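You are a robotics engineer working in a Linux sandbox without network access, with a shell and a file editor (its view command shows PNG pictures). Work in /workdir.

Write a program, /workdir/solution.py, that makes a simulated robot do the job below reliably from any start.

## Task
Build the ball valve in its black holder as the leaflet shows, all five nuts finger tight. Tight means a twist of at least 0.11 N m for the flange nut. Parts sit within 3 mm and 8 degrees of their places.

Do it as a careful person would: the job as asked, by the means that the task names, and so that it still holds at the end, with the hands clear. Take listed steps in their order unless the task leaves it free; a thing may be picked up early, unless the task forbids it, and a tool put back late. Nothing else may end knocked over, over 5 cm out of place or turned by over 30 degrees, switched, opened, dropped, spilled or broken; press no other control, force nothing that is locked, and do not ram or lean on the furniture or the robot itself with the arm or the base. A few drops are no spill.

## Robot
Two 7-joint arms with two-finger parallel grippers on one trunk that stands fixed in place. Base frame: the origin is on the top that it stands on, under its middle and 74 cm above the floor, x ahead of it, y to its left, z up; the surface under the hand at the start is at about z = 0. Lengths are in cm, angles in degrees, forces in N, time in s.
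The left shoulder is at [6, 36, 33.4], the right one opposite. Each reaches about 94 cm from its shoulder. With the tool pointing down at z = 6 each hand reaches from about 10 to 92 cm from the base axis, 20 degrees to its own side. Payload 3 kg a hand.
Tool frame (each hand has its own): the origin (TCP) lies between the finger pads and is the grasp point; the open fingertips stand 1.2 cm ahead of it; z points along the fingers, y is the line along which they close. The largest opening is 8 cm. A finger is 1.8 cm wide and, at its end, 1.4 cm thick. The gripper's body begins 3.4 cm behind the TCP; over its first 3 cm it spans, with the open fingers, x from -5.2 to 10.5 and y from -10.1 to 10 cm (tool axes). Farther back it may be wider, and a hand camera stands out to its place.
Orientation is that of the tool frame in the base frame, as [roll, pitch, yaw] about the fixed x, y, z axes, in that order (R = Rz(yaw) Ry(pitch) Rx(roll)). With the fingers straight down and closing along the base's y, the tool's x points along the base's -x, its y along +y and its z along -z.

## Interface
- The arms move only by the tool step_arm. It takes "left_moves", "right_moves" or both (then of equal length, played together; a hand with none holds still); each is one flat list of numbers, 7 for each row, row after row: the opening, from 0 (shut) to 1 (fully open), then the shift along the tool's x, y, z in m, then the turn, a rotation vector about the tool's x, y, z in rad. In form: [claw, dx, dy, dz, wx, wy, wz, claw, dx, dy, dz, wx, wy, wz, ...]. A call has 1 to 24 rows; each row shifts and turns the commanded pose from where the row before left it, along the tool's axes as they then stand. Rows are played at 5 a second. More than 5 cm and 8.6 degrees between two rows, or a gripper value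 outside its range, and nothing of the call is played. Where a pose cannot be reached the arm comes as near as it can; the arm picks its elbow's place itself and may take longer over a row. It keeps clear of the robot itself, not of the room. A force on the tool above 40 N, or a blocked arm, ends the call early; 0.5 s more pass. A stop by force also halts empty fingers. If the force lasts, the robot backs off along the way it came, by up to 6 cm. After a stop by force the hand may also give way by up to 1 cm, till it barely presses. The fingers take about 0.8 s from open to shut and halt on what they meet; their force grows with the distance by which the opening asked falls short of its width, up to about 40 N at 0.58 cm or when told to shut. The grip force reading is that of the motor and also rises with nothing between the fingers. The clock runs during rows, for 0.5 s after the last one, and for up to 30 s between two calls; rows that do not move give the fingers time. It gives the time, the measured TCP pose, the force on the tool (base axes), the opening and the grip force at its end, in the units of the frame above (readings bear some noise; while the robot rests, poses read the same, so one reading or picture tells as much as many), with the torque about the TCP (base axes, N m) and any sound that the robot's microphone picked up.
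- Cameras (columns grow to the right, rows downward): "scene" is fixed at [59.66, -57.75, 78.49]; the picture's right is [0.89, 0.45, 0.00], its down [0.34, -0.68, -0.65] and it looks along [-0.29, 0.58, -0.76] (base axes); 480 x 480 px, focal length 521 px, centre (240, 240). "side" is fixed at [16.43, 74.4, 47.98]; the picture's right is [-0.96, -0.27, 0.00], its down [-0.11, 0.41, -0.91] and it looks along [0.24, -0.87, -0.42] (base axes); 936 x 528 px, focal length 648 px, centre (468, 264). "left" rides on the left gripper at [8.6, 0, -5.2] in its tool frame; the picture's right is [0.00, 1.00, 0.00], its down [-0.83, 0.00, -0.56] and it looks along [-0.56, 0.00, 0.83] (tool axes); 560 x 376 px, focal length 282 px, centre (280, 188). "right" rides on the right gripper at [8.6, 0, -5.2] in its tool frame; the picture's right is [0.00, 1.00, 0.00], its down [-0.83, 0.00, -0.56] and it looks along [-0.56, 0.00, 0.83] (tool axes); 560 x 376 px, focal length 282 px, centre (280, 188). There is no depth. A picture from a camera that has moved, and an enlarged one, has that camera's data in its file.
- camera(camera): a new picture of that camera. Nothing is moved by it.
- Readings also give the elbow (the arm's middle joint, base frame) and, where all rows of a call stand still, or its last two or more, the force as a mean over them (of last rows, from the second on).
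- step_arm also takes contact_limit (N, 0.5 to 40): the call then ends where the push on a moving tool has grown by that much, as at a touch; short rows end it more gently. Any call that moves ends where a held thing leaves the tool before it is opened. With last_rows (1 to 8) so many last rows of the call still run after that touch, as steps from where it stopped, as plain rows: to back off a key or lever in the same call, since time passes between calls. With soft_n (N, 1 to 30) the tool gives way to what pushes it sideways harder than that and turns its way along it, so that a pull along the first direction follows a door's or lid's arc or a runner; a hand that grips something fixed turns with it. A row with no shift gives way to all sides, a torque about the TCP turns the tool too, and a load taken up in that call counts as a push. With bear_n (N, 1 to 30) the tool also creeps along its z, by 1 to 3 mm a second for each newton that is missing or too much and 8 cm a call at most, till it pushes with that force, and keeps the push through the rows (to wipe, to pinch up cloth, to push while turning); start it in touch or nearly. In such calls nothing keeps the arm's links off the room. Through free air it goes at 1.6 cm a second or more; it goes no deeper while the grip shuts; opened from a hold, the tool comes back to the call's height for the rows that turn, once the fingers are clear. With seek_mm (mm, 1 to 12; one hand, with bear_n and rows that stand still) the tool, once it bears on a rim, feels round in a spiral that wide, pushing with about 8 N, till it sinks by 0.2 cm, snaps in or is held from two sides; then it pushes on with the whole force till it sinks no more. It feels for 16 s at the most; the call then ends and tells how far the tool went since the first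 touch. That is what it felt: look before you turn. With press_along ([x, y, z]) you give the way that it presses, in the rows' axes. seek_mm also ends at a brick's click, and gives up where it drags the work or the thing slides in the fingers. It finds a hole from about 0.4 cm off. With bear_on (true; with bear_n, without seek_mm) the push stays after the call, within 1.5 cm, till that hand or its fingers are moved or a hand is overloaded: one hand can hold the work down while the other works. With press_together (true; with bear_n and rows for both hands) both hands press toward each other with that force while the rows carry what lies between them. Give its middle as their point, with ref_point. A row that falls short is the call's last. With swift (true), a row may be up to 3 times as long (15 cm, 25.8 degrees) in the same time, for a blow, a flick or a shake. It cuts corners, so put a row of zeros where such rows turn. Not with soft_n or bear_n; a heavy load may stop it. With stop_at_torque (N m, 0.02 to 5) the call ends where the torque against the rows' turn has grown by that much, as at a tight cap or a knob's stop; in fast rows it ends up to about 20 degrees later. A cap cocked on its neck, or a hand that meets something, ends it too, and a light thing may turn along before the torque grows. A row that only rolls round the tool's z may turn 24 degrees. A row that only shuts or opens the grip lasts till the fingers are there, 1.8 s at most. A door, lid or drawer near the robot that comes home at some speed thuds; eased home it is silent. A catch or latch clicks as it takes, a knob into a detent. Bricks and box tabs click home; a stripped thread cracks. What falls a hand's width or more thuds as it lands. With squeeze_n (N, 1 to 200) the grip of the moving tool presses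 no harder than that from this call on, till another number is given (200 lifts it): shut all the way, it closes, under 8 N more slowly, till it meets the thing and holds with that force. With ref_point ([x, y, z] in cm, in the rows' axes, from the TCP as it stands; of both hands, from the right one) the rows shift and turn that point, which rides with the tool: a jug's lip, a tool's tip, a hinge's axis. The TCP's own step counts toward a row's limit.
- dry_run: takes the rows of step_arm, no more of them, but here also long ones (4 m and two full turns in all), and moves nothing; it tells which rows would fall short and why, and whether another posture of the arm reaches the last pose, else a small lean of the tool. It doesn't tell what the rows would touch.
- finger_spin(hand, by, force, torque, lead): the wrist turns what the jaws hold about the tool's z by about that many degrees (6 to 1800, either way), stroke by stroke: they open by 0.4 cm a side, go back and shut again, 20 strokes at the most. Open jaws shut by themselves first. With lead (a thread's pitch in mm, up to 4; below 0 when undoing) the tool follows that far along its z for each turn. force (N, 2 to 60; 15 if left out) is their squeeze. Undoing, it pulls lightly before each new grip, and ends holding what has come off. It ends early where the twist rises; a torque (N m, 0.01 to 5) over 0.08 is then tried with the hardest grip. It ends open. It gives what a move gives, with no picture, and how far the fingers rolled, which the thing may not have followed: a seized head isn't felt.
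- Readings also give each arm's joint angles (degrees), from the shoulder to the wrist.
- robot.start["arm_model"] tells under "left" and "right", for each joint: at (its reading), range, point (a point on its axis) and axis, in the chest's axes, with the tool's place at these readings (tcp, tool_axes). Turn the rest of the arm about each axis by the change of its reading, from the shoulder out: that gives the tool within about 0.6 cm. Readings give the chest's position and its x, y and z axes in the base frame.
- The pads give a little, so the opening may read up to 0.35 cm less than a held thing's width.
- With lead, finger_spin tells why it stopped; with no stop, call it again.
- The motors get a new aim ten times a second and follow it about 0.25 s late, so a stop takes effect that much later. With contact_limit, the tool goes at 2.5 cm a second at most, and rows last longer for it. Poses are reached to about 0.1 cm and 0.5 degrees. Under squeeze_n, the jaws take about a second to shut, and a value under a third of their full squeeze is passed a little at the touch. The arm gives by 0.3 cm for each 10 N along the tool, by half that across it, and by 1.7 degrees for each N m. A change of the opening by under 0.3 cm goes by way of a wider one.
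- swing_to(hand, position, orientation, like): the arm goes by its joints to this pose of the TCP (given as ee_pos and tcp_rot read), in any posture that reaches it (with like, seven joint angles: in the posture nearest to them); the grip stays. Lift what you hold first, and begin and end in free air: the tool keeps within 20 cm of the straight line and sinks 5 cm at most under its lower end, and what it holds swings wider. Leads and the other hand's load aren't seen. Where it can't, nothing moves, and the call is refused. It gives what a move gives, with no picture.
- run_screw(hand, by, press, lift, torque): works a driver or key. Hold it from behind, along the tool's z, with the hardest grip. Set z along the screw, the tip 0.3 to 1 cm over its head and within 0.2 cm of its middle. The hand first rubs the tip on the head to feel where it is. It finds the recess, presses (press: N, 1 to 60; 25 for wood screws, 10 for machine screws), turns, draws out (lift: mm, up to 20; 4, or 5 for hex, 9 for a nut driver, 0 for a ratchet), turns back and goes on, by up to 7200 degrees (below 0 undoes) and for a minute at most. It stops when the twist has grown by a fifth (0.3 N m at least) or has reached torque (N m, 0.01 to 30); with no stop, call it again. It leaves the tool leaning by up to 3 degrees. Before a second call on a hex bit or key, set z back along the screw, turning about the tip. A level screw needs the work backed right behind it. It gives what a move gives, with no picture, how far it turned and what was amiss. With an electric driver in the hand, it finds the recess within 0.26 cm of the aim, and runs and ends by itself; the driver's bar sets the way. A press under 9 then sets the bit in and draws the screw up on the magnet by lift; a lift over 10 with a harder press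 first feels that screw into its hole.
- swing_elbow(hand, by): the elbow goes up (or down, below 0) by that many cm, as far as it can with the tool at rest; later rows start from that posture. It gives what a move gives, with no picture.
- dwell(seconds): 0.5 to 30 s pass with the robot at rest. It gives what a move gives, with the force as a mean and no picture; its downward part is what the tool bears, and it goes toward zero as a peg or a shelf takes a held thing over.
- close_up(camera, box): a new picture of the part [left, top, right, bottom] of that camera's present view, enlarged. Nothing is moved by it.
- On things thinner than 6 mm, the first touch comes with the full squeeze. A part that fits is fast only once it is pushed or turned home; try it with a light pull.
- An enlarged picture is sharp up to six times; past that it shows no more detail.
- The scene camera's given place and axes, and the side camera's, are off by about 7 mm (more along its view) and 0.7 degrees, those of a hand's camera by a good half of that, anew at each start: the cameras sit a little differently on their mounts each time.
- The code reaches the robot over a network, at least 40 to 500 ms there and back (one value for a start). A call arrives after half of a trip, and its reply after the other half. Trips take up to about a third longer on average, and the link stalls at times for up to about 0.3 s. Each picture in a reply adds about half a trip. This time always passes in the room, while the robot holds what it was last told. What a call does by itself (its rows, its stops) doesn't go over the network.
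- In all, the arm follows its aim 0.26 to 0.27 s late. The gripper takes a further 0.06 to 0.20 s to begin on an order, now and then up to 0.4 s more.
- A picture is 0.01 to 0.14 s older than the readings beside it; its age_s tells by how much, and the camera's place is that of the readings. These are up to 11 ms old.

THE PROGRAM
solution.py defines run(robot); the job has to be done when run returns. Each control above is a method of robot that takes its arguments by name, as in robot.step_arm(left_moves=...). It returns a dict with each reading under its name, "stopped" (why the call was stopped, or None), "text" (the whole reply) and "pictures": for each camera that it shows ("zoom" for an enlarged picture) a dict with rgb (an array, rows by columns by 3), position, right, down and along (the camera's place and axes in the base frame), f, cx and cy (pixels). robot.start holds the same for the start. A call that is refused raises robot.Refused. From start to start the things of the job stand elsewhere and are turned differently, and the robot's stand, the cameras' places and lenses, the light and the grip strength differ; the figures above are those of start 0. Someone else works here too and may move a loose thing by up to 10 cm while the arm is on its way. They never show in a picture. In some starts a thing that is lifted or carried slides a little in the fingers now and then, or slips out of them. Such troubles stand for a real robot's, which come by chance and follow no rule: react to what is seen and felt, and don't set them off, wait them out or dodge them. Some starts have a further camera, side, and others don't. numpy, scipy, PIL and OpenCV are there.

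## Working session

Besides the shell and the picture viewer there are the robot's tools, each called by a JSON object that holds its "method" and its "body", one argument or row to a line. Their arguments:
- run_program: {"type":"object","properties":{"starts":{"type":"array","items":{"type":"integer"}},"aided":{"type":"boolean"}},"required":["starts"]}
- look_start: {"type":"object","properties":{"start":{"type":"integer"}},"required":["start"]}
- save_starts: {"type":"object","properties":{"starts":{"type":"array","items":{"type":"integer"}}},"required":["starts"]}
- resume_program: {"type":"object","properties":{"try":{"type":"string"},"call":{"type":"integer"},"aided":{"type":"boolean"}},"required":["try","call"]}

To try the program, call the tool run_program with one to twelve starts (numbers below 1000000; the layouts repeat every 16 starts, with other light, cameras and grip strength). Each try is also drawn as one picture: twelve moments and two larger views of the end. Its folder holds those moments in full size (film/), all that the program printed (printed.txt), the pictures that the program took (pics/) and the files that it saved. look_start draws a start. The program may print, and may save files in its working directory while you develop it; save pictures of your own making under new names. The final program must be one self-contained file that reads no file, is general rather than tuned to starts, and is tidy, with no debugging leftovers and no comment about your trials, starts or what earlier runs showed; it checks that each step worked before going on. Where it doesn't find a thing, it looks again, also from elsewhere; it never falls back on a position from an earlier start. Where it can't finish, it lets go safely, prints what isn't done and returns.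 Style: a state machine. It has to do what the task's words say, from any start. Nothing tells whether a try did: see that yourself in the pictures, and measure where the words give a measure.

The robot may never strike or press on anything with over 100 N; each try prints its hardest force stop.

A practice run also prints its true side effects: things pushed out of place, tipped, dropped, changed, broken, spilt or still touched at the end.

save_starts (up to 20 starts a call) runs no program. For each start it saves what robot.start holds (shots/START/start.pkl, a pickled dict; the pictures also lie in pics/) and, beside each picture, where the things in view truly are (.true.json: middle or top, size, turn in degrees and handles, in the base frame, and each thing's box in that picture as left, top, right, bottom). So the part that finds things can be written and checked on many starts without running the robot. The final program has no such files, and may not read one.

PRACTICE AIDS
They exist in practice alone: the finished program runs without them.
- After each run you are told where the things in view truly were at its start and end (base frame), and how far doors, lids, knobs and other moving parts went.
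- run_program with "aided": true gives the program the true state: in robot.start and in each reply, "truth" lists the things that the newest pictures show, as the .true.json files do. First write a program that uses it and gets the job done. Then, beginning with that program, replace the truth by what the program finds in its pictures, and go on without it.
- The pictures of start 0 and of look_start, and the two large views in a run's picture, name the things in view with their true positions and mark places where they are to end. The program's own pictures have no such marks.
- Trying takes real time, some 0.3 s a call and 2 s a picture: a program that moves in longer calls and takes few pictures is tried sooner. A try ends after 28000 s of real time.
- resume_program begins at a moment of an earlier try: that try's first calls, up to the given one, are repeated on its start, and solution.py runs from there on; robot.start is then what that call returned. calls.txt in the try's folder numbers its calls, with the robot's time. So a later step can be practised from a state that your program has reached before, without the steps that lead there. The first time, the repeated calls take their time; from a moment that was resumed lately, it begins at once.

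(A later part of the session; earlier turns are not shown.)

```bash
cd /workdir && cat src/a_head.py src/b_shapes.py src/c_parts.py
```

```text
"""Assemble the ball valve in its holder with two arms.

Lengths are in cm and angles in degrees.  Poses are 4 x 4 matrices in the base frame.
"""
import contextlib
import copy
import functools
import itertools
from dataclasses import dataclass, field, replace

import cv2
import numpy as np
from scipy import ndimage
from scipy.spatial.transform import Rotation

# ---------------------------------------------------------------- geometry

X, Y, Z = np.eye(3)


def unit(v):
    v = np.asarray(v, float)
    return v / np.maximum(np.linalg.norm(v, axis=-1, keepdims=True), 1e-12)


def frame(origin=(0, 0, 0), rotation=None):
    pose = np.eye(4)
    pose[:3, 3] = origin
    if rotation is not None:
        pose[:3, :3] = rotation
    return pose


def shift(x=0.0, y=0.0, z=0.0):
    return frame((x, y, z))


def turn(axis, degrees):
    return frame(rotation=cv2.Rodrigues(unit(axis) * np.radians(degrees))[0])


def inverse(pose):
    return frame(-pose[:3, :3].T @ pose[:3, 3], pose[:3, :3].T)


def apply(pose, points):
    return np.asarray(points, float) @ pose[:3, :3].T + pose[:3, 3]


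def rotvec(rotation):
    return Rotation.from_matrix(rotation[:3, :3]).as_rotvec()


def angle_of(rotation):
    return np.degrees(np.arccos(np.clip((np.trace(rotation[:3, :3]) - 1) / 2, -1, 1)))


def angle_between(a, b):
    return np.degrees(np.arccos(np.clip(unit(a) @ unit(b), -1, 1)))


def yaw_of(pose):
    return np.degrees(np.arctan2(pose[1, 0], pose[0, 0]))


def tilt_of(pose):
    return angle_between(pose[:3, 2], Z)


def wrap(degrees, period=360.0):
    return (degrees + period / 2) % period - period / 2


def distance(a, b):
    return float(np.linalg.norm(a[:3, 3] - b[:3, 3]))


def align(a, b):
    """The shortest turn that takes direction a to direction b."""
    axis = np.cross(a, b)
    if np.linalg.norm(axis) < 1e-9:
        axis = np.cross(a, X if abs(a[0]) < 0.9 else Y)
    return turn(axis, angle_between(a, b))


def nudged(pose, step):
    """The pose shifted by step[:3] and turned about its origin by step[3:] (rad), in base axes."""
    return frame(pose[:3, 3] + step[:3], cv2.Rodrigues(np.array(step[3:], float))[0] @ pose[:3, :3])


def between(a, b, share):
    return nudged(a, share * np.r_[b[:3, 3] - a[:3, 3], rotvec(b[:3, :3] @ a[:3, :3].T)])


# ---------------------------------------------------------------- shapes


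class Outline:
    """A convex polygon grown by a radius: a circle, a rounded rectangle or a hexagon."""

    def __init__(self, corners, radius=0.0):
        self.corners = np.array(corners, float).reshape(-1, 2)
        self.radius = radius
        sides = np.roll(self.corners, -1, axis=0) - self.corners
        self.normals = unit(sides[:, ::-1] * [1, -1])

    def depth(self, xy):
        """How far points lie inside; negative outside."""
        if len(self.corners) == 1:
            return self.radius - np.hypot(xy[..., 0] - self.corners[0, 0], xy[..., 1] - self.corners[0, 1])
        beyond = xy @ self.normals.T - (self.corners * self.normals).sum(1)
        if self.radius == 0:
            return -beyond.max(-1)
        return self.radius - np.linalg.norm(np.maximum(beyond, 0), axis=-1) - np.minimum(beyond.max(-1), 0)

    def sample(self, spacing):
        """Points along the outline and their outward normals."""
        if len(self.corners) == 1:
            angles = np.linspace(0, 2 * np.pi, 4 * max(4, round(1.57 * self.radius / spacing)), endpoint=False)
            normals = np.c_[np.cos(angles), np.sin(angles)]
            return self.corners + self.radius * normals, normals
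        points, normals = [], []
        for a, b, n, n_next in zip(self.corners, np.roll(self.corners, -1, axis=0),
                                   self.normals, np.roll(self.normals, -1, axis=0)):
            count = max(2, round(np.linalg.norm(b - a) / spacing))
            for share in (np.arange(count) + 0.5) / count:
                points.append(a + share * (b - a) + self.radius * n)
                normals.append(n)
            count = round(1.57 * self.radius / spacing)
            for share in (np.arange(count) + 0.5) / max(count, 1):
                normals.append(unit(n + share * (n_next - n)))
                points.append(b + self.radius * normals[-1])
        return np.array(points), np.array(normals)

    def ridges(self, eye):
        """Where the upright edges of its prism stand as seen from the eye, and their normals."""
        if self.radius == 0:
            return self.corners, unit(self.normals + np.roll(self.normals, 1, axis=0))
        sight = self.corners - eye
        bearing = np.arctan2(sight[:, 1], sight[:, 0])
        swept = wrap(bearing - bearing[0], 2 * np.pi)
        outer = np.array([np.argmax(swept), np.argmin(swept)])
        graze = np.arcsin(np.minimum(self.radius / np.linalg.norm(sight[outer], axis=1), 1))
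        angles = bearing[outer] + np.array([1, -1]) * (np.pi / 2 + graze)
        normals = np.c_[np.cos(angles), np.sin(angles)]
        return self.corners[outer] + self.radius * normals, normals


def circle(diameter, x=0.0, y=0.0):
    return Outline([x, y], diameter / 2)


def rectangle(length, width, radius=0.0, x=0.0, y=0.0):
    a, b = length / 2 - radius, width / 2 - radius
    return Outline(np.array([[a, -b], [a, b], [-a, b], [-a, -b]]) + [x, y], radius)


def hexagon(flats):
    angles = np.radians(np.arange(6) * 60)
    return Outline(np.c_[np.cos(angles), np.sin(angles)] * flats / np.sqrt(3))


@dataclass
class Slab:
    """An outline drawn out from z = low to z = high, less its holes.

    edges names those that show in a picture: t(op), b(ottom), s(ides) and h(oles).
    """
    outline: Outline
    low: float
    high: float
    holes: tuple = ()
    edges: str = "tbsh"
    pose: np.ndarray = field(default_factory=lambda: np.eye(4))

    def depth(self, points):
        local = apply(inverse(self.pose), points)
        depth = np.minimum(local[..., 2] - self.low, self.high - local[..., 2])
        depth = np.minimum(depth, self.outline.depth(local[..., :2]))
        for hole in self.holes:
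            depth = np.minimum(depth, -hole.depth(local[..., :2]))
        return depth

    def hides(self, points, eye):
        """Which of the points this slab hides from the eye."""
        back = inverse(self.pose)
        start = apply(back, points)
        ray = unit(apply(back, eye) - start)
        slope = np.where(np.abs(ray[:, 2]) < 1e-6, 1e-6, ray[:, 2])
        limits = (np.array([[self.low + 0.02], [self.high - 0.02]]) - start[:, 2]) / slope
        middle = self.outline.corners.mean(0)
        size = np.linalg.norm(self.outline.corners[0] - middle) + self.outline.radius
        level = np.maximum((ray[:, :2] ** 2).sum(1), 1e-6)
        nearest = ((middle - start[:, :2]) * ray[:, :2]).sum(1) / level
        near = np.maximum(np.maximum(limits.min(0), nearest - size / np.sqrt(level)), 0.03)
        far = np.minimum(limits.max(0), nearest + size / np.sqrt(level))
        hidden = far > near
        steps = near[hidden, None] + (far - near)[hidden, None] * np.linspace(0, 1, 15)
        xy = start[hidden, None, :2] + steps[..., None] * ray[hidden, None, :2]
        inside = self.outline.depth(xy) > 0.015
        for hole in self.holes:
            inside &= hole.depth(xy) < -0.015
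        hidden[hidden] = inside.any(1)
        return hidden

    def hull(self, spacing=0.25):
        """Points round its top and its bottom."""
        xy = self.outline.sample(spacing)[0] if self.outline.radius else self.outline.corners
        return apply(self.pose, np.vstack([np.c_[xy, np.full(len(xy), z)] for z in (self.low, self.high)]))

    def rims(self, spacing):
        """Points, tangents, side normals and face normals of the level edges."""
        found = []
        outlines = [(self.outline, 1, "t" in self.edges, "b" in self.edges)]
        outlines += [(hole, -1, "h" in self.edges, "h" in self.edges and "b" in self.edges) for hole in self.holes]
        for outline, outward, top, bottom in outlines:
            xy, normals = outline.sample(spacing)
            zeros = np.zeros(len(xy))
            for shown, z, face in ((top, self.high, 1), (bottom, self.low, -1)):
                if shown:
                    found.append(np.stack([np.c_[xy, zeros + z], np.c_[-normals[:, 1], normals[:, 0], zeros],
                                           np.c_[outward * normals, zeros], np.outer(zeros + face, Z)]))
        return self._placed(found)

    def uprights(self, eye, spacing):
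        """The same for the upright edges, which depend on where the eye is."""
        found = []
        if "s" in self.edges:
            count = max(1, round((self.high - self.low) / spacing))
            heights = self.low + (np.arange(count) + 0.5) / count * (self.high - self.low)
            local_eye = apply(inverse(self.pose), eye)[:2]
            if self.outline.depth(local_eye) < 0:
                for xy, normal in zip(*self.outline.ridges(local_eye)):
                    found.append(np.array([[[*xy, z], Z, [*normal, 0], unit([*(local_eye - xy), 0])]
                                           for z in heights]).transpose(1, 0, 2))
        return self._placed(found)

    def _placed(self, found):
        edges = np.concatenate(found + [np.zeros((4, 0, 3))], axis=1) @ self.pose[:3, :3].T
        edges[0] += self.pose[:3, 3]
        return edges


class Shape:
    """A rigid body made of slabs."""

    def __init__(self, slabs, spacing=0.15):
        self.slabs = self.solids = slabs
        self.spacing = spacing
        self.rims = np.concatenate([slab.rims(spacing) for slab in slabs], axis=1)
        self.hull = np.vstack([slab.hull() for slab in slabs])

    def depth(self, points):
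        return np.max([slab.depth(points) for slab in self.solids], axis=0)

    def hides(self, points, eye):
        return np.any([slab.hides(points, eye) for slab in self.slabs], axis=0)

    def contours(self, eye):
        return [slab.uprights(eye, self.spacing) for slab in self.slabs]

    def edges(self, eye):
        """Points and tangents of the edges that show from the eye, all in the body's frame."""
        points, tangents, sides, faces = np.concatenate([self.rims] + self.contours(eye), axis=1)
        sight = eye - points
        facing = ((sight * sides).sum(1) > 0) | ((sight * faces).sum(1) > 0)
        points, tangents = points[facing], tangents[facing]
        shown = ~self.hides(points, eye)
        return points[shown], tangents[shown]


class BallShape(Shape):
    """Slabs around a sphere that is bored along x."""

    def __init__(self, slabs, radius, bore):
        super().__init__(slabs)
        self.radius = radius
        self.flat = np.sqrt(radius ** 2 - bore ** 2 / 4)
        self.solids = slabs + [Slab(circle(2 * radius), -1.4, 1.4)]
        for side in (90, -90):
            rim = Slab(circle(2 * radius), 0, self.flat, (circle(bore),), "h", turn(Y, side)).rims(self.spacing)
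            rim[2] = rim[0]
            self.rims = np.concatenate([self.rims, rim], axis=1)
        girth = Slab(circle(2 * radius), 0, 0, pose=turn(Y, 90)).hull()
        self.hull = np.vstack([self.hull, self.rims[0], girth])

    def hides(self, points, eye):
        ray = unit(eye - points)
        nearest = points + ray * np.maximum(-(points * ray).sum(1), 0)[:, None]
        inside = np.linalg.norm(nearest, axis=1) < self.radius - 0.02
        return super().hides(points, eye) | (inside & (np.abs(nearest[:, 0]) < self.flat))

    def contours(self, eye):
        axes = align(Z, unit(eye))[:3, :3]
        rise = min(self.radius / np.linalg.norm(eye), 0.9)
        around = circle(2).sample(self.spacing / self.radius)[1]
        normals = np.c_[around * np.sqrt(1 - rise ** 2), np.full(len(around), rise)] @ axes.T
        tangents = np.c_[-around[:, 1], around[:, 0], np.zeros(len(around))] @ axes.T
        facing = np.outer(np.where(np.abs(normals[:, 0]) * self.radius < self.flat, 1, -1), eye)
        return super().contours(eye) + [np.stack([self.radius * normals, tangents, facing, facing])]


# ---------------------------------------------------------------- the holder, its trays and the leaflet
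# The holder's frame: x along the pipe, y toward the leaflet, z = 0 on the table.

CORNERS = ((1, 1), (-1, -1), (1, -1), (-1, 1))
STUDS = [(3.5 * a, 1.9 * b) for a, b in CORNERS]
FLANGE = rectangle(9, 5.6, 0.95)
ON_SIDE = turn(Y, 90)


def holder_shape(outlines):
    """The holder with the housing; without outlines, only its round marks count as edges."""
    top = "t" if outlines else ""
    cavity = (rectangle(4.75, 4.2),)
    return Shape([
        Slab(rectangle(15.8, 9.8), 0, 1.3, edges=top),
        Slab(rectangle(5.8, 5.2), 1.3, 5.6, cavity, ""),
        Slab(FLANGE, 5.55, 6.25, cavity, top + "h" * outlines),
        Slab(hexagon(3.2), 2.4, 5.9, edges="", pose=shift(z=4) @ ON_SIDE),
        Slab(hexagon(3.2), -5.9, -2.4, edges="", pose=shift(z=4) @ ON_SIDE),
        Slab(circle(1.38), 1.3, 2.1, edges="t"),
        *[Slab(circle(0.97, 6.8 * a, 3.8 * b), 1.3, 1.35, edges="t") for a, b in CORNERS],
        *[Slab(circle(0.8, *stud), 6.3, 8.55, edges="s") for stud in STUDS],
        *[Slab(circle(0.6, *stud), 8.5, 8.72, edges="t") for stud in STUDS],
    ], 0.3 if outlines else 0.12)


HOLDER, HOLDER_MARKS = holder_shape(True), holder_shape(False)


def fittings(*entries):
    return Shape([Slab(outline, 0.8, top) for outline, top in entries], 1.0)


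SEAT_RACKS, BALL_CUP = ((-16.5, -6.5), (-23, -6.5)), (-31, -6.5)
TRAYS = Shape([Slab(rectangle(26, 23, x=x), 0, 0.8) for x in (-25.5, 25.5)], 1.0)
RACKS = fittings((rectangle(4.2, 4.6, 0.3, *BALL_CUP), 4.6), *[(rectangle(1.7, 4.9, 0.3, *at), 2.1) for at in SEAT_RACKS])
SHOULDERS = fittings(*[(circle(2.7, -16.5, y), 1.6) for y in (1, 7.5)])  # the levels at which washers lie on their pegs
PEGS = fittings(*[(rectangle(0.6, 4, 0, x, 4), 1.7) for x in (-29.6, -24.4)],
                (circle(1.5, -16.5, 1), 1.6), (circle(1.15, -16.5, 1), 2.15),
                (circle(1.2, -16.5, 7.5), 1.6), (circle(0.7, -16.5, 7.5), 2.05),
                *[(circle(0.7, 15.9 + 4.8 * k, 1.5), 1.25) for k in range(5)],
                *[(circle(1.1, x, -6), 1.2) for x in (29, 34.5)],
                *[(rectangle(0.6, 1.6, 0, x, 7.75), 1.6) for x in (19, 28.5)],
                *[(circle(0.7, x + 12.2 * a, 10.7 * b), 0.85) for x in (-25.5, 25.5) for a, b in CORNERS])

# The leaflet's frame lies in the middle of its lower edge.
LEAFLET = Shape([Slab(rectangle(42, 30, y=15), -0.3, 0, edges="t", pose=turn(X, 60))], 1.0)
LEAFLET_STAND = Shape([Slab(rectangle(42, 19.5 - y, y=(19.5 + y) / 2), 0, min(1.9 * y + 1.9, 27), edges="")
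                       for y in range(14)], 2.0)

# ---------------------------------------------------------------- the robot's own bodies


def block(x, y, z):
    return Slab(rectangle(x[1] - x[0], y[1] - y[0], 0, np.mean(x), np.mean(y)), *z, edges="")


def finger_blocks(opening):
    return [block((-half, half), sorted((side * opening / 2, side * (opening / 2 + thickness))), z)
            for side in (1, -1)
            for half, thickness, z in ((0.9, 1.2, (-0.6, 1.2)), (1.0, 2.0, (-2.2, -0.6)), (1.1, 2.6, (-3.6, -2.2)))]


HAND_BLOCKS = [
    block((-2.1, 2.1), (-10.1, 10.1), (-6, -3.5)), block((-3.2, 3.2), (-10.1, 10.1), (-11, -6)),
    block((-5.2, -2.8), (-1.6, 1.6), (-8, -4.5)),
    block((2, 8), (-0.8, 0.8), (-9.5, -6.6)), block((7.5, 10.8), (-1.4, 1.4), (-8.2, -4.9)),
    block((-4.6, 4.6), (-4.6, 4.6), (-16, -11)), block((-7.5, 7.5), (-7.5, 7.5), (-30, -15)),
]
CAMERA = frame((8.63, 0, -5.15), np.array([[0, 1, 0], [-0.8267, 0, -0.5627], [-0.5627, 0, 0.8267]]).T)
TRUNK = Shape([Slab(circle(10), 0, 8), block((-8, 6.5), (-4, 4), (7, 10)), Slab(circle(5), 0, 60)], 2.0)
ARM_FOOT = Shape([Slab(rectangle(24, 19, 7, x=-4), 0, 6), Slab(circle(14), 0, 45)], 2.0)

# ---------------------------------------------------------------- the loose parts


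@dataclass(eq=False)
class Kind:
    """One sort of part.  Its frame stands upright, with the origin where the part is best recognised."""
    name: str
    colour: str
    shape: Shape
    twins: list  # turns that leave the part looking the same
    rests: list  # attitudes in which it may be found
    clarity: float  # the share of its edges that a picture usually bears out
    grain: float = 0.07  # how finely its edges are searched for
    focus: tuple = (0, 0, 0)  # the point that has to be put in place most exactly

    @property
    def reach(self):
        return float(np.linalg.norm(self.shape.hull, axis=1).max())

    def lowest(self, pose):
        return float(apply(pose, self.shape.hull)[:, 2].min())


def spun(attitudes, step, period=360):
    return [turn(Z, yaw) @ attitude for attitude in attitudes for yaw in np.arange(0, period, step)]


def ring(name, colour, diameter, bore, height, clarity):
    shape = Shape([Slab(circle(diameter), -height / 2, height / 2, (circle(bore),), "tbh" + "s" * (height > 0.5))], 0.1)
    return Kind(name, colour, shape, spun([UPRIGHT, FLIPPED], 15),
                [UPRIGHT] + spun([turn(Y, 20), turn(Y, 40)], 30) + spun([ON_SIDE] * (height > 0.5), 20, 180), clarity)


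UPRIGHT, FLIPPED = np.eye(4), turn(X, 180)
STUD_HOLES = [circle(0.93, *stud) for stud in STUDS]

SEAT = Kind("seat", "white",
            Shape([Slab(rectangle(3.8, 3.8, 0.58), -0.31, 0.31, (circle(2.25),), pose=ON_SIDE)]),
            spun([turn(X, roll) for roll in (0, 90, 180, 270)], 180),
            spun([UPRIGHT], 10, 180) + spun([ON_SIDE], 10, 90), 0.68, 0.1)
BALL = Kind("ball", "steel",
            BallShape([Slab(circle(0.93), -2.39, -1.8, edges="bs"), Slab(circle(1.75), 1.4, 1.83, edges="t"),
                       Slab(circle(1.19), 1.83, 6.54, edges="ts"), Slab(rectangle(0.81, 0.81), 6.54, 7.46, edges="ts"),
                       Slab(circle(0.77), 7.46, 9.15, edges="ts")], 1.81, 1.97),
            spun([UPRIGHT], 180),
            spun([UPRIGHT], 15, 180) + spun([turn(Y, 99) @ turn(Z, roll) for roll in (0, 90)], 7.5), 0.63, 0.14)
THRUST_WASHER = ring("thrust washer", "black", 2.2, 1.3, 0.27, 0.78)
GASKET = Kind("gasket", "green",
              Shape([Slab(FLANGE, -0.1, 0.1, (rectangle(4.5, 3.92), *STUD_HOLES), "th")], 0.2),
              spun([UPRIGHT, FLIPPED], 180), spun([UPRIGHT, turn(Y, 11), turn(Y, -11)], 7.5, 180), 0.8, 0.15)
BONNET = Kind("bonnet", "brass",
              Shape([Slab(FLANGE, -0.75, 0, STUD_HOLES), Slab(circle(2.8), 0, 2.25, (circle(2.06),), "tsh")], 0.2),
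              spun([UPRIGHT], 180), spun([UPRIGHT], 7.5, 180), 0.66, 0.15)
NUT = Kind("nut", "steel",
           Shape([Slab(circle(1.66), -0.6, -0.5, (circle(0.87),), "tbh"),
                  Slab(hexagon(1.3), -0.5, 0.55, (circle(0.87),), "tsh")], 0.1),
           spun([UPRIGHT], 60),
           spun([UPRIGHT, FLIPPED], 15, 60) + spun([turn(Y, 101) @ turn(Z, 30)], 15)
           + spun([turn(Y, 38) @ turn(Z, roll) for roll in (0, 30)], 30), 0.63)
PACKING_RING = ring("packing ring", "white", 2.0, 1.27, 0.74, 0.85)
BUSH = Kind("gland bush", "brass",
            Shape([Slab(circle(1.88), -0.65, -0.15, edges="bs"), Slab(circle(2.73), -0.15, 0.62, (circle(1.25),))], 0.1),
            spun([UPRIGHT], 15), [UPRIGHT, FLIPPED] + spun([turn(Y, 20), turn(Y, 40), ON_SIDE], 30), 0.83)
HUB = -7.32
LEVER = Kind("lever", "red",
             Shape([Slab(rectangle(7.72, 1.93, 0.25), -0.26, 0.26, edges="tb"),
                    Slab(rectangle(3.2, 1.58, x=-5), -0.18, 0.18, edges="t"),
                    Slab(circle(2.56, HUB), -0.49, 0.49, (rectangle(0.86, 0.86, x=HUB),))], 0.15),
             [UPRIGHT, FLIPPED], spun([UPRIGHT, turn(X, 28), turn(X, -28)], 7.5), 0.7, 0.15, (HUB, 0, 0))
STEEL_WASHER = ring("steel washer", "steel", 2.15, 0.95, 0.2, 0.85)
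KINDS = (SEAT, BALL, THRUST_WASHER, GASKET, BONNET, NUT, PACKING_RING, BUSH, LEVER, STEEL_WASHER)
```

```bash
cd /workdir && cat src/d_vision.py src/e_finding.py
```

```text
# ---------------------------------------------------------------- pictures and edge fitting


class View:
    """A picture and its camera's pose.

    Pixels that bulky things cover are masked out; blockers are bodies close to what is looked at.
    """

    def __init__(self, picture, mount=None):
        self.rgb = np.ascontiguousarray(picture["rgb"])
        self.f = picture["f"]
        self.centre = np.array([picture["cx"], picture["cy"]]) - 0.5
        axes = np.column_stack([picture["right"], picture["down"], picture["along"]])
        self.reported = frame(picture["position"], Rotation.from_matrix(axes).as_matrix())
        self.pose = self.reported if mount is None else self.reported @ mount
        self.size = np.array(self.rgb.shape[1::-1])
        self.masked = np.zeros(self.rgb.shape[:2], np.uint8)
        self.blockers = []
        self._gradients, self._responses = {}, {}

    @property
    def eye(self):
        return self.pose[:3, 3]

    def project(self, points):
        local = (np.asarray(points, float) - self.eye) @ self.pose[:3, :3]
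        return local[..., :2] / np.maximum(local[..., 2:], 1e-3) * self.f + self.centre

    def ray(self, pixels):
        xy = (np.asarray(pixels, float) - self.centre) / self.f
        return np.concatenate([xy, np.ones_like(xy[..., :1])], axis=-1) @ self.pose[:3, :3].T

    def on_level(self, pixels, z):
        ray = self.ray(pixels)
        return self.eye + ray * (z - self.eye[2]) / np.minimum(ray[..., 2:], -1e-3)

    def scale(self, point):
        """Pixels to the cm at a point."""
        return self.f / max((point - self.eye) @ self.pose[:3, 2], 1.0)

    def silhouette(self, slabs, pose):
        covered = np.zeros_like(self.masked)
        for slab in slabs:
            points = apply(pose, slab.hull())
            ahead = (points - self.eye) @ self.pose[:3, 2]
            if ahead.max() > 1:
                farthest = points[np.argmax(ahead)]
                share = np.clip((ahead.max() - 1) / np.maximum(ahead.max() - ahead, 1e-6), 0, 1)
                pixels = self.project(farthest + share[:, None] * (points - farthest))
                cv2.fillConvexPoly(covered, cv2.convexHull(np.round(pixels).astype(np.int32)), 1)
        return covered

    def mask(self, slabs, pose, margin=0):
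        """Mask what the slabs cover, and so many pixels round it."""
        self.masked |= cv2.dilate(self.silhouette(slabs, pose), np.ones((2 * margin + 1,) * 2, np.uint8))

    def shows(self, points, margin=3):
        pixels = self.project(points)
        shown = ((pixels > margin) & (pixels < self.size - 1 - margin)).all(-1)
        shown[shown] = self.masked[tuple(pixels[shown].astype(int).T[::-1])] == 0
        for shape, pose in self.blockers:
            back = inverse(pose)
            shown[shown] = ~shape.hides(apply(back, points[shown]), apply(back, self.eye))
        return shown

    def without(self, shape, others=()):
        """The same picture with this shape no longer among the blockers, and with further ones."""
        view = copy.copy(self)
        view.blockers = [body for body in self.blockers if body[0] is not shape] + list(others)
        return view

    def rgb_at(self, points):
        return self.rgb[tuple(np.round(self.project(points)).astype(int).T[::-1])].astype(np.float32)

    def colours(self, rgb):
        """Which of these pixels of the picture are plainly green, red or of brass."""
        sample = self.rgb[::8, ::8].astype(np.float32) + 6
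        red, green, blue = np.moveaxis(rgb.astype(np.float32) + 6, -1, 0)
        blue = blue * np.clip(np.median(sample[..., 1] / sample[..., 2]), 0.8, 1.15)
        is_red = (red > 1.7 * green) & (green < 1.35 * blue)
        return {"green": (green > 1.15 * blue) & (green > 1.25 * red),
                "red": is_red,
                "brass": (red > 1.35 * blue) & (red > 0.85 * green) & ~is_red}

    def gradients(self, blur, zoom=1.0):
        if (blur, zoom) not in self._gradients:
            image = np.sqrt(self.rgb.astype(np.float32) + 8) * 20
            image = cv2.GaussianBlur(cv2.resize(image, None, fx=zoom, fy=zoom, interpolation=cv2.INTER_AREA), (0, 0), blur)
            self._gradients[blur, zoom] = [cv2.Sobel(image, cv2.CV_32F, *order) * (blur / 8) for order in ((1, 0), (0, 1))]
        return self._gradients[blur, zoom]

    def responses(self, zoom):
        """For eight directions, how surely an edge runs across each pixel of the shrunken picture."""
        if zoom not in self._responses:
            gx, gy = self.gradients(0.9, zoom)
            xx, xy, yy = (gx * gx).sum(-1), (gx * gy).sum(-1), (gy * gy).sum(-1)
            maps = []
            for angle in np.arange(8) * np.pi / 8:
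                c, s = float(np.cos(angle)), float(np.sin(angle))
                strength = np.sqrt(np.maximum(4 * (c * c * xx + 2 * c * s * xy + s * s * yy) - 3 * (xx + yy), 0))
                worth = strength / (strength + 6)
                maps.append(np.pad(worth - 0.5 * cv2.blur(worth, (9, 9)), 1))
            self._responses[zoom] = np.array(maps)
        return self._responses[zoom]

    def sweep(self, shape, pose, offsets, grain):
        """The summed edge response of the shape at each offset from the pose, and its number of points."""
        points, _, normals = self.model_edges(shape, pose)
        step = len(points) // 120 + 1
        zoom = min(1.0, round(1 / (grain * self.scale(pose[:3, 3])), 1) or 0.1)
        maps = self.responses(zoom)
        direction = np.round(np.arctan2(normals[::step, 1], normals[::step, 0]) * 8 / np.pi).astype(int) % 8
        local = ((points[::step] - self.eye) @ self.pose[:3, :3]).astype(np.float32)
        moved = (offsets @ self.pose[:3, :3]).astype(np.float32)
        gain = np.float32(self.f * zoom) / np.maximum(local[:, 2, None] + moved[:, 2], 1)
        column, row = (np.clip((local[:, k, None] + moved[:, k]) * gain + float((self.centre[k] + 0.5) * zoom + 1),
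                               0, maps.shape[2 - k] - 1).astype(np.int32) for k in (0, 1))
        index = (direction[:, None] * maps.shape[1] + row) * maps.shape[2] + column
        return maps.ravel()[index].sum(0) * step, len(points)

    def edge_strength(self, pixels, normals, blur):
        """The contrast across the normals at these pixels (n, k, 2), less that along them."""
        gx, gy = (cv2.remap(g, pixels.astype(np.float32), None, cv2.INTER_LINEAR) for g in self.gradients(blur))
        nx, ny = normals[:, 0, None, None], normals[:, 1, None, None]
        across = ((gx * nx + gy * ny) ** 2).sum(-1)
        along = ((gy * nx - gx * ny) ** 2).sum(-1)
        return np.sqrt(np.maximum(across - 3 * along, 0))

    def model_edges(self, shape, pose):
        """The shape's edge points that show here, their pixels and their normals in the picture."""
        points, tangents = shape.edges(apply(inverse(pose), self.eye))
        points, tangents = apply(pose, points), tangents @ pose[:3, :3].T
        shown = self.shows(points)
        points, tangents = points[shown], tangents[shown]
        pixels = self.project(points)
        direction = unit(self.project(points + 0.01 * tangents) - pixels)
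        return points, pixels, direction[:, ::-1] * [1, -1]

    def match(self, pixels, normals, reach):
        """For each model edge, the offset of the likeliest picture edge within reach, and its weight."""
        blur = 1.0 if reach < 8 else 1.6
        offsets = np.linspace(-reach, reach, 2 * int(np.ceil(reach / blur * 1.5)) + 1)
        strength = self.edge_strength(pixels[:, None] + offsets[:, None] * normals[:, None], normals, blur)
        before, here, after = strength[:, :-2], strength[:, 1:-1], strength[:, 2:]
        worth = here / (here + 6) * (here > before) * (here >= after) * (here > 0.8)
        best = np.argmax(worth * np.exp(-(offsets[1:-1] / reach) ** 2), axis=1)
        rows = np.arange(len(pixels))
        a, b, c = before[rows, best], here[rows, best], after[rows, best]
        fine = np.clip((c - a) / (2 * np.maximum(2 * b - a - c, 1e-6)), -0.5, 0.5)
        return offsets[best + 1] + fine * (offsets[1] - offsets[0]), worth[rows, best]

    def sensitivity(self, points, normals):
        """How many pixels each edge moves along its normal per cm that its point moves."""
        local = (points - self.eye) @ self.pose[:3, :3]
        inward = -(normals * local[:, :2]).sum(1) / local[:, 2]
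        return np.c_[normals, inward] * (self.f / local[:, 2:]) @ self.pose[:3, :3].T


def grid(radius, step, heights=(0.0,)):
    """Offsets that fill a level disc at each of the heights."""
    ticks = np.arange(-round(radius / step), round(radius / step) + 1) * step
    offsets = np.array(list(itertools.product(ticks, ticks, heights)))
    return offsets[np.hypot(offsets[:, 0], offsets[:, 1]) <= radius + step / 2]


def search(shape, poses, views, offsets, grain):
    """Each pose moved by the offset that best puts its edges on those in the views; the best comes first."""
    found = []
    for pose in poses:
        sums, counts = zip(*(view.sweep(shape, pose, offsets, grain) for view in views))
        scores = (np.sum(sums, axis=0) - 0.1 * sum(counts)) / np.sqrt(sum(counts) + 20)
        found.append((float(scores.max()), frame(offsets[np.argmax(scores)]) @ pose))
    return sorted(found, key=lambda entry: -entry[0])


def fit(shape, pose, views, spread, reaches=(0.3, 0.2, 0.12, 0.07, 0.05), prior=None):
    """Pull the shape's edges onto those in the views.

    spread gives how far the pose may plausibly lie from the prior: three shifts (cm) and three turns
    (degrees) along the base axes, or a 6 x 6 matrix whose columns are such steps (cm and rad).
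    """
    prior = pose if prior is None else prior
    if np.ndim(spread) == 1:
        spread = np.diag(np.r_[spread[:3], np.radians(spread[3:])])
    for reach in reaches:
        blocks = []
        for view in views:
            points, pixels, normals = view.model_edges(shape, pose)
            if len(points) >= 5:
                limit = max(2.5, reach * view.scale(pose[:3, 3]))
                offsets, worth = view.match(pixels, normals, limit)
                gain = view.sensitivity(points, normals)
                slopes = np.c_[gain, np.cross(points - pose[:3, 3], gain)]
                blocks.append(np.c_[np.c_[slopes, offsets] / limit, worth])
        if not blocks:
            break
        rows = np.vstack(blocks)
        moved = np.r_[pose[:3, 3] - prior[:3, 3], rotvec(pose @ inverse(prior))]
        amounts = robust_solve(rows[:, :6] @ spread, rows[:, 6] + rows[:, :6] @ moved, rows[:, 7], rows[:, 6])
        pose = nudged(prior, spread @ amounts)
    return pose


def robust_solve(slopes, offsets, worth, misfit):
    """Least squares that shrugs off stray matches; each unknown has a prior of one."""
    for width in (1.0, 0.6, 0.4, 0.3, 0.25):
        weights = 4 * worth / (1 + (misfit / width) ** 2) ** 1.5
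        normal = slopes.T @ (slopes * weights[:, None]) + np.eye(slopes.shape[1])
        amounts = np.linalg.solve(normal, slopes.T @ (weights * offsets))
        misfit = offsets - slopes @ amounts
    return amounts


def support(shape, pose, views, slack=0.04, along=None):
    """The share of the shape's visible edges that the views bear out.

    With along, each edge counts by how much a shift in that direction would move it.
    """
    borne, total = 0.0, 5.0 if along is None else 1.0
    for view in views:
        points, pixels, normals = view.model_edges(shape, pose)
        if len(points) >= 5:
            scale = view.scale(pose[:3, 3])
            limit = max(1.0, slack * scale)
            offsets, worth = view.match(pixels, normals, 2 * limit + 1)
            counts = np.ones(len(points)) if along is None else (view.sensitivity(points, normals) @ along / scale) ** 2
            borne += counts @ (np.minimum(2.5 * worth, 1) * np.exp(-(offsets / limit) ** 4 / 2))
            total += counts.sum()
    return float(borne / total)


def calibrate(views, holder):
    """Find each hand camera's true mount and the holder's pose from each hand's views of the holder."""
    hands = list(views)
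    guesses = [holder @ turn(Z, degrees) for degrees in (-3, -1.5, 0, 1.5, 3)]
    marks = HOLDER.rims[0, ::5]
    seen = {}
    for view in itertools.chain(*views.values()):
        view.pose = view.reported
        pose = search(HOLDER, guesses, [view], grid(2.0, 0.15), 0.15)[0][1]
        pose = fit(HOLDER_MARKS, pose, [view], (0.3, 0.3, 0.6, 1, 1, 1), (0.25, 0.15, 0.1))
        seen[view] = view.project(apply(pose, marks))
    spread = np.r_[1, 1, 0, 0, 0, 0.05, np.tile(np.repeat([0.5, 0.01], 3), len(hands))]
    steps, guess = np.zeros(len(spread)), holder
    for reach in (None, None, 0.15, 0.1, 0.07, 0.05, 0.05):
        blocks = []
        for k, hand in enumerate(hands):
            for view in views[hand]:
                view.pose = view.reported @ nudged(np.eye(4), steps[6 * k + 6:6 * k + 12])
                limit = max(2.5, (reach or 0.3) * view.scale(holder[:3, 3]))
                if reach:
                    points, pixels, normals = view.model_edges(HOLDER_MARKS, holder)
                    offsets, worth = view.match(pixels, normals, limit)
                else:
                    points, normals = np.repeat(apply(holder, marks), 2, axis=0), np.tile(np.eye(2), (len(marks), 1))
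                    offsets = (seen[view] - view.project(points[::2])).ravel()
                    worth = np.ones(len(points))
                gain = view.sensitivity(points, normals)
                slopes = np.zeros((len(points), len(spread)))
                slopes[:, :6] = np.c_[gain, np.cross(points - holder[:3, 3], gain)]
                slopes[:, 6 * k + 6:6 * k + 12] = -np.c_[gain @ view.pose[:3, :3],
                                                         np.cross(points - view.eye, gain) @ view.pose[:3, :3]]
                blocks.append(np.c_[np.c_[slopes, offsets] / limit, worth])
        rows = np.vstack(blocks)
        slopes, offsets, worth = rows[:, :-2], rows[:, -2], rows[:, -1]
        steps = spread * robust_solve(slopes * spread, offsets + slopes @ steps, worth, offsets * bool(reach))
        holder = nudged(guess, steps[:6])
    return {hand: nudged(np.eye(4), steps[6 * k + 6:6 * k + 12]) for k, hand in enumerate(hands)}, holder


def locate(kind, views, point, radius, ground, thorough=False):
    """The pose of a part of this kind near the point, and the merit of that find."""
    radius += 0.25 * min(kind.reach - 1, 3)
    heights = np.arange(0, 1.7, 2.5 * kind.grain) if len(views) > 1 else (0.0, 0.8)
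    floor = ground.height(point + grid(radius + 1, 1.0)).min()
    poses = [shift(*point[:2], floor - kind.lowest(rest)) @ rest for rest in kind.rests]
    spread = (0.2, 0.2, 0.3, 12, 12, 12) if len(views) > 1 else (0.2, 0.2, 0.1, 4, 4, 12)
    leaders = []
    for band in ([0.0], [0.8], heights) if thorough else (heights,):
        offsets = grid(radius, kind.grain * (2 if len(band) > 1 else 1.2), band)
        found = search(kind.shape, poses, views, offsets, 1.5 * kind.grain)
        tilts = [round(tilt_of(pose)) for _, pose in found]
        leaders += [pose for k, (_, pose) in enumerate(found) if k < 3 or tilts[k] not in tilts[:k]]
    pose, worth = best_fit(kind, leaders, views, spread)
    if thorough:
        poses = [frame(pose[:3, 3], rest[:3, :3]) for rest in kind.rests]
        found = search(kind.shape, poses, views, grid(0.12, 0.06, (-0.1, 0, 0.1)), 0.6 * kind.grain)
        pose, worth = best_fit(kind, [pose] + [each for _, each in found[:4]], views, spread)
    return pose, worth


def best_fit(kind, poses, views, spread):
    reaches = kind.grain * np.array([3, 2.2, 1.5, 1, 0.7])
    fits = [fit(kind.shape, pose, views, spread, reaches) for pose in poses]
    return max(((pose, merit(kind, pose, views)) for pose in fits), key=lambda entry: entry[1])


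def merit(kind, pose, views):
    """About 1 where the views show such a part in that pose, and well under 0.7 where they do not."""
    shown = max(view.shows(apply(pose, kind.shape.rims[0, ::3])).mean() for view in views)
    worth = support(kind.shape, pose, views) / kind.clarity * min(1.0, shown / 0.35)
    return worth if has_colour(kind, pose, views) else 0.6 * worth


def has_colour(kind, pose, views):
    """Whether the part's faces have its colour.  Brass may flare up white, and steel mirrors anything."""
    points, _, sides, faces = kind.shape.rims
    shades, shares = [], []
    for view in views:
        eye = apply(inverse(pose), view.eye)
        facing = ((eye - points) * faces).sum(1) > 0
        inner = apply(pose, (points - 0.18 * sides)[facing])
        outer = pose[:3, 3] + np.pad(circle(2 * kind.reach + 1).sample(0.5)[0], ((0, 0), (0, 1)))
        inner, outer = (view.rgb_at(spots[view.shows(spots)]) for spots in (inner, outer))
        if len(inner) > 5:
            around = np.median(outer.sum(1) if len(outer) > 5 else inner.sum(1))
            if kind.colour == "black":
                around = max(around, np.median(view.rgb[::8, ::8].sum(-1)))
            shades.append(np.median(inner.sum(1)) / around)
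            shares.append({name: pixels.mean() for name, pixels in view.colours(inner).items()})
    if not shades:
        return False
    strongest = {name: max(share[name] for share in shares) for name in shares[0]}
    if kind.colour in strongest:
        return strongest[kind.colour] > 0.3 or (kind.colour == "brass" and min(shades) > 1.25)
    if max(strongest.values()) > 0.5:
        return False
    return (max(shades) < 0.75) == (kind.colour == "black") or kind in (NUT, BALL)


def settled(kind, pose, views, ground):
    """The pose made exact if the part plainly stands flat on a level surface."""
    under = ground.height(apply(pose, kind.shape.rims[0]))
    for rest in (UPRIGHT, FLIPPED):
        tilt = align((pose @ rest)[:3, 2], Z)
        level = frame(pose[:3, 3], (tilt @ pose)[:3, :3])
        level[2, 3] += under.max() - kind.lowest(level)
        if np.ptp(under) < 0.1 and angle_of(tilt) < 20 / np.sqrt(kind.reach) and distance(level, pose) < 0.3:
            level, worth = best_fit(kind, [level], views, (0.2, 0.2, 0.02, 0, 0, 10))
            if worth > merit(kind, pose, views) - 0.12:
                return level
    return pose


def slid(kind, pose, pinched, axis, view):
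    """The pose of a part that is pinched at a point along an axis: this one, unless it has plainly sunk or tipped."""
    downward = unit(np.cross(axis, np.cross(axis, Z)))

    def worth(candidate):
        return support(kind.shape, candidate, [view], 0.06, downward) + support(kind.shape, candidate, [view], 0.06)

    def refined(start, freedom):
        tipping = np.r_[np.cross(axis, start[:3, 3] - pinched), axis]
        spread = np.array([np.r_[0.005 * X, 0, 0, 0], np.r_[0.005 * Y, 0, 0, 0], np.r_[0.02 * axis, 0, 0, 0],
                           np.r_[freedom * downward, 0, 0, 0], 0.3 * freedom * tipping]).T
        return fit(kind.shape, start, [view], spread, (0.15, 0.1, 0.06, 0.04))

    sunk = np.outer(np.arange(-0.1, 2.0, 0.08), downward)
    tipped = [frame(pinched) @ turn(axis, degrees) @ frame(-pinched) @ pose for degrees in range(-45, 46, 3)]
    poses = [refined(pose, 0.01), refined(max((frame(offset) @ pose for offset in sunk), key=worth), 0.03),
             refined(search(kind.shape, tipped, [view], sunk, kind.grain)[0][1], 0.05)]
    best = np.argmax([worth(each) - handicap for each, handicap in zip(poses, (0, 0.2, 0.4))])
    changed = np.linalg.norm(apply(poses[best], kind.focus) - apply(pose, kind.focus)) > 0.25 \
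        or angle_of(inverse(pose) @ poses[best]) > 6
    plain = support(kind.shape, poses[best], [view], 0.06) > 0.7 * kind.clarity
    return poses[best] if best and changed and plain else pose


def blobs(view, colour, least_area, height):
    """The middles of the patches of this colour that are at least so many square cm, the largest first."""
    mask = view.colours(cv2.blur(view.rgb, (3, 3)))[colour].astype(np.uint8) & (1 - view.masked)
    _, _, stats, middles = cv2.connectedComponentsWithStats(cv2.morphologyEx(mask, cv2.MORPH_CLOSE, np.ones((5, 5))))
    points = view.on_level(middles[1:], height)
    areas = stats[1:, cv2.CC_STAT_AREA] / np.array([view.scale(point) ** 2 for point in points])
    return [points[k] for k in np.argsort(-areas) if areas[k] > least_area]


def knots(view):
    """Points of the table round which edges run every way, each with its strength."""
    scale = view.scale(view.on_level(view.centre, 1.0))
    zoom = min(1.0, round(10 / scale, 1))
    gx, gy = view.gradients(0.9, zoom)
    damping = 1 / (np.sqrt((gx * gx + gy * gy).sum(-1)) + 3)
    xx, xy, yy = (cv2.GaussianBlur((a * b).sum(-1) * damping, (0, 0), 0.7 * scale * zoom)
                  for a, b in ((gx, gx), (gx, gy), (gy, gy)))
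    strength = (xx + yy) / 2 - np.hypot((xx - yy) / 2, xy)
    peaks = (strength == ndimage.maximum_filter(strength, int(1.1 * scale * zoom) | 1)) & (strength > 1.2)
    points = view.on_level((np.argwhere(peaks)[:, ::-1] + 0.5) / zoom - 0.5, 1.2)
    shown = view.shows(points, 8)
    return list(zip(strength[peaks][shown], points[shown]))


@dataclass(eq=False)
class Spot:
    """Something that lies about: for each kind that it might be, its pose and the merit of that guess."""
    point: np.ndarray
    guesses: dict
    views: list = field(default_factory=list)  # the close views, once it has been examined

    LUMP = Shape([Slab(circle(1.5), -0.6, 0.4)])

    @property
    def kind(self):
        best = max(self.guesses, key=self.merit)
        return best if self.merit(best) > 0.7 else None

    @property
    def pose(self):
        return frame(self.point) if self.kind is None else self.guesses[self.kind][0]

    @property
    def body(self):
        return self.LUMP if self.kind is None else self.kind.shape, self.pose

    def merit(self, kind):
        return self.guesses[kind][1] if kind in self.guesses else 0.0

    def promise(self, kind):
        return 1.6 * self.merit(kind) - 0.6 * max(map(self.merit, self.guesses))

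    def covers(self, point, margin):
        shape, pose = self.body
        return shape.depth(apply(inverse(pose), point * [1, 1, 0] + np.outer(np.arange(0, 12, 0.3), Z))).max() > -margin


def guess(kinds, views, point, radius, ground):
    return Spot(point, {kind: locate(kind, views, point, radius, ground) for kind in kinds})


def find_spots(views, area, known, wanted, ground):
    """The spots in these views that are not known yet, as guesses among the wanted kinds.

    area holds points that cover the part of the table that counts.
    """
    def showing(point):
        shown = [view for view in views if view.shows(point[None], 8)[0]]
        return sorted(shown, key=lambda view: np.linalg.norm(view.project(point) - view.centre))[:2]

    def strongest_knots():
        return sorted((knot for view in views for knot in knots(view)
                       if np.linalg.norm(area - knot[1], axis=1).min() < 3), key=lambda knot: -knot[0])

    found = []
    for kind in [kind for kind in (GASKET, LEVER, BONNET) if kind in wanted]:
        if kind is BONNET:
            points = [point for _, point in strongest_knots()]
        else:
            points = [point for view in views for point in blobs(view, kind.colour, 5, 1.3)[:1]]
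        spots = [guess([kind], showing(point), point, 1.5, ground) for point in points[:25] if showing(point)]
        best = max(spots, key=lambda spot: spot.merit(kind), default=None)
        if best and best.kind:
            found.append(best)
            for view in views:
                view.mask(kind.shape.solids, best.pose, 3)
    small = [kind for kind in wanted if kind not in (GASKET, LEVER, BONNET)]
    for strength, point in strongest_knots():
        kinds = small if strength > 3 else [kind for kind in small if kind is STEEL_WASHER]
        if kinds and not any(spot.covers(point, 0.5) for spot in known + found):
            found.append(guess(kinds, showing(point), point, 1.2, ground))
    return found


def find_holder(view):
    """The holder's pose, with its y axis away from the robot, or None."""
    brightness = view.rgb.max(-1).astype(np.float32)

    def surroundings(point):
        pixels = view.project(point * [1, 1, 0] + np.c_[circle(11).sample(0.5)[0], np.ones(68)])
        return np.percentile(cv2.remap(brightness, pixels[None].astype(np.float32), None, cv2.INTER_LINEAR,
                                       borderMode=cv2.BORDER_REPLICATE), 30)

    found = [search(HOLDER, [shift(*point[:2]) @ turn(Z, yaw) for yaw in range(0, 180, 6)], [view], grid(4, 0.3), 0.25)[0]
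             for point in sorted(blobs(view, "brass", 8, 4.5), key=surroundings)[:3]]
    if not found:
        return None
    pose = fit(HOLDER, max(found, key=lambda entry: entry[0])[1], [view], (0.5, 0.5, 0, 0, 0, 4), (0.6, 0.4, 0.3))
    if support(HOLDER, pose, [view], 0.25) < 0.6:
        return None
    return pose if pose[:2, 1] @ pose[:2, 3] > 0 else pose @ turn(Z, 180)


def find_leaflet(views, holder):
    """The leaflet's pose behind the holder, or None."""
    guesses = [holder @ shift(y=20) @ turn(Z, yaw) for yaw in np.arange(-16, 17, 2)]
    pose = search(LEAFLET, guesses, views, grid(17, 0.5), 0.5)[0][1]
    pose = fit(LEAFLET, pose, views, (1, 1, 0, 0, 0, 2), (0.8, 0.5, 0.4))
    return pose if support(LEAFLET, pose, views, 0.4) > 0.5 else None
```

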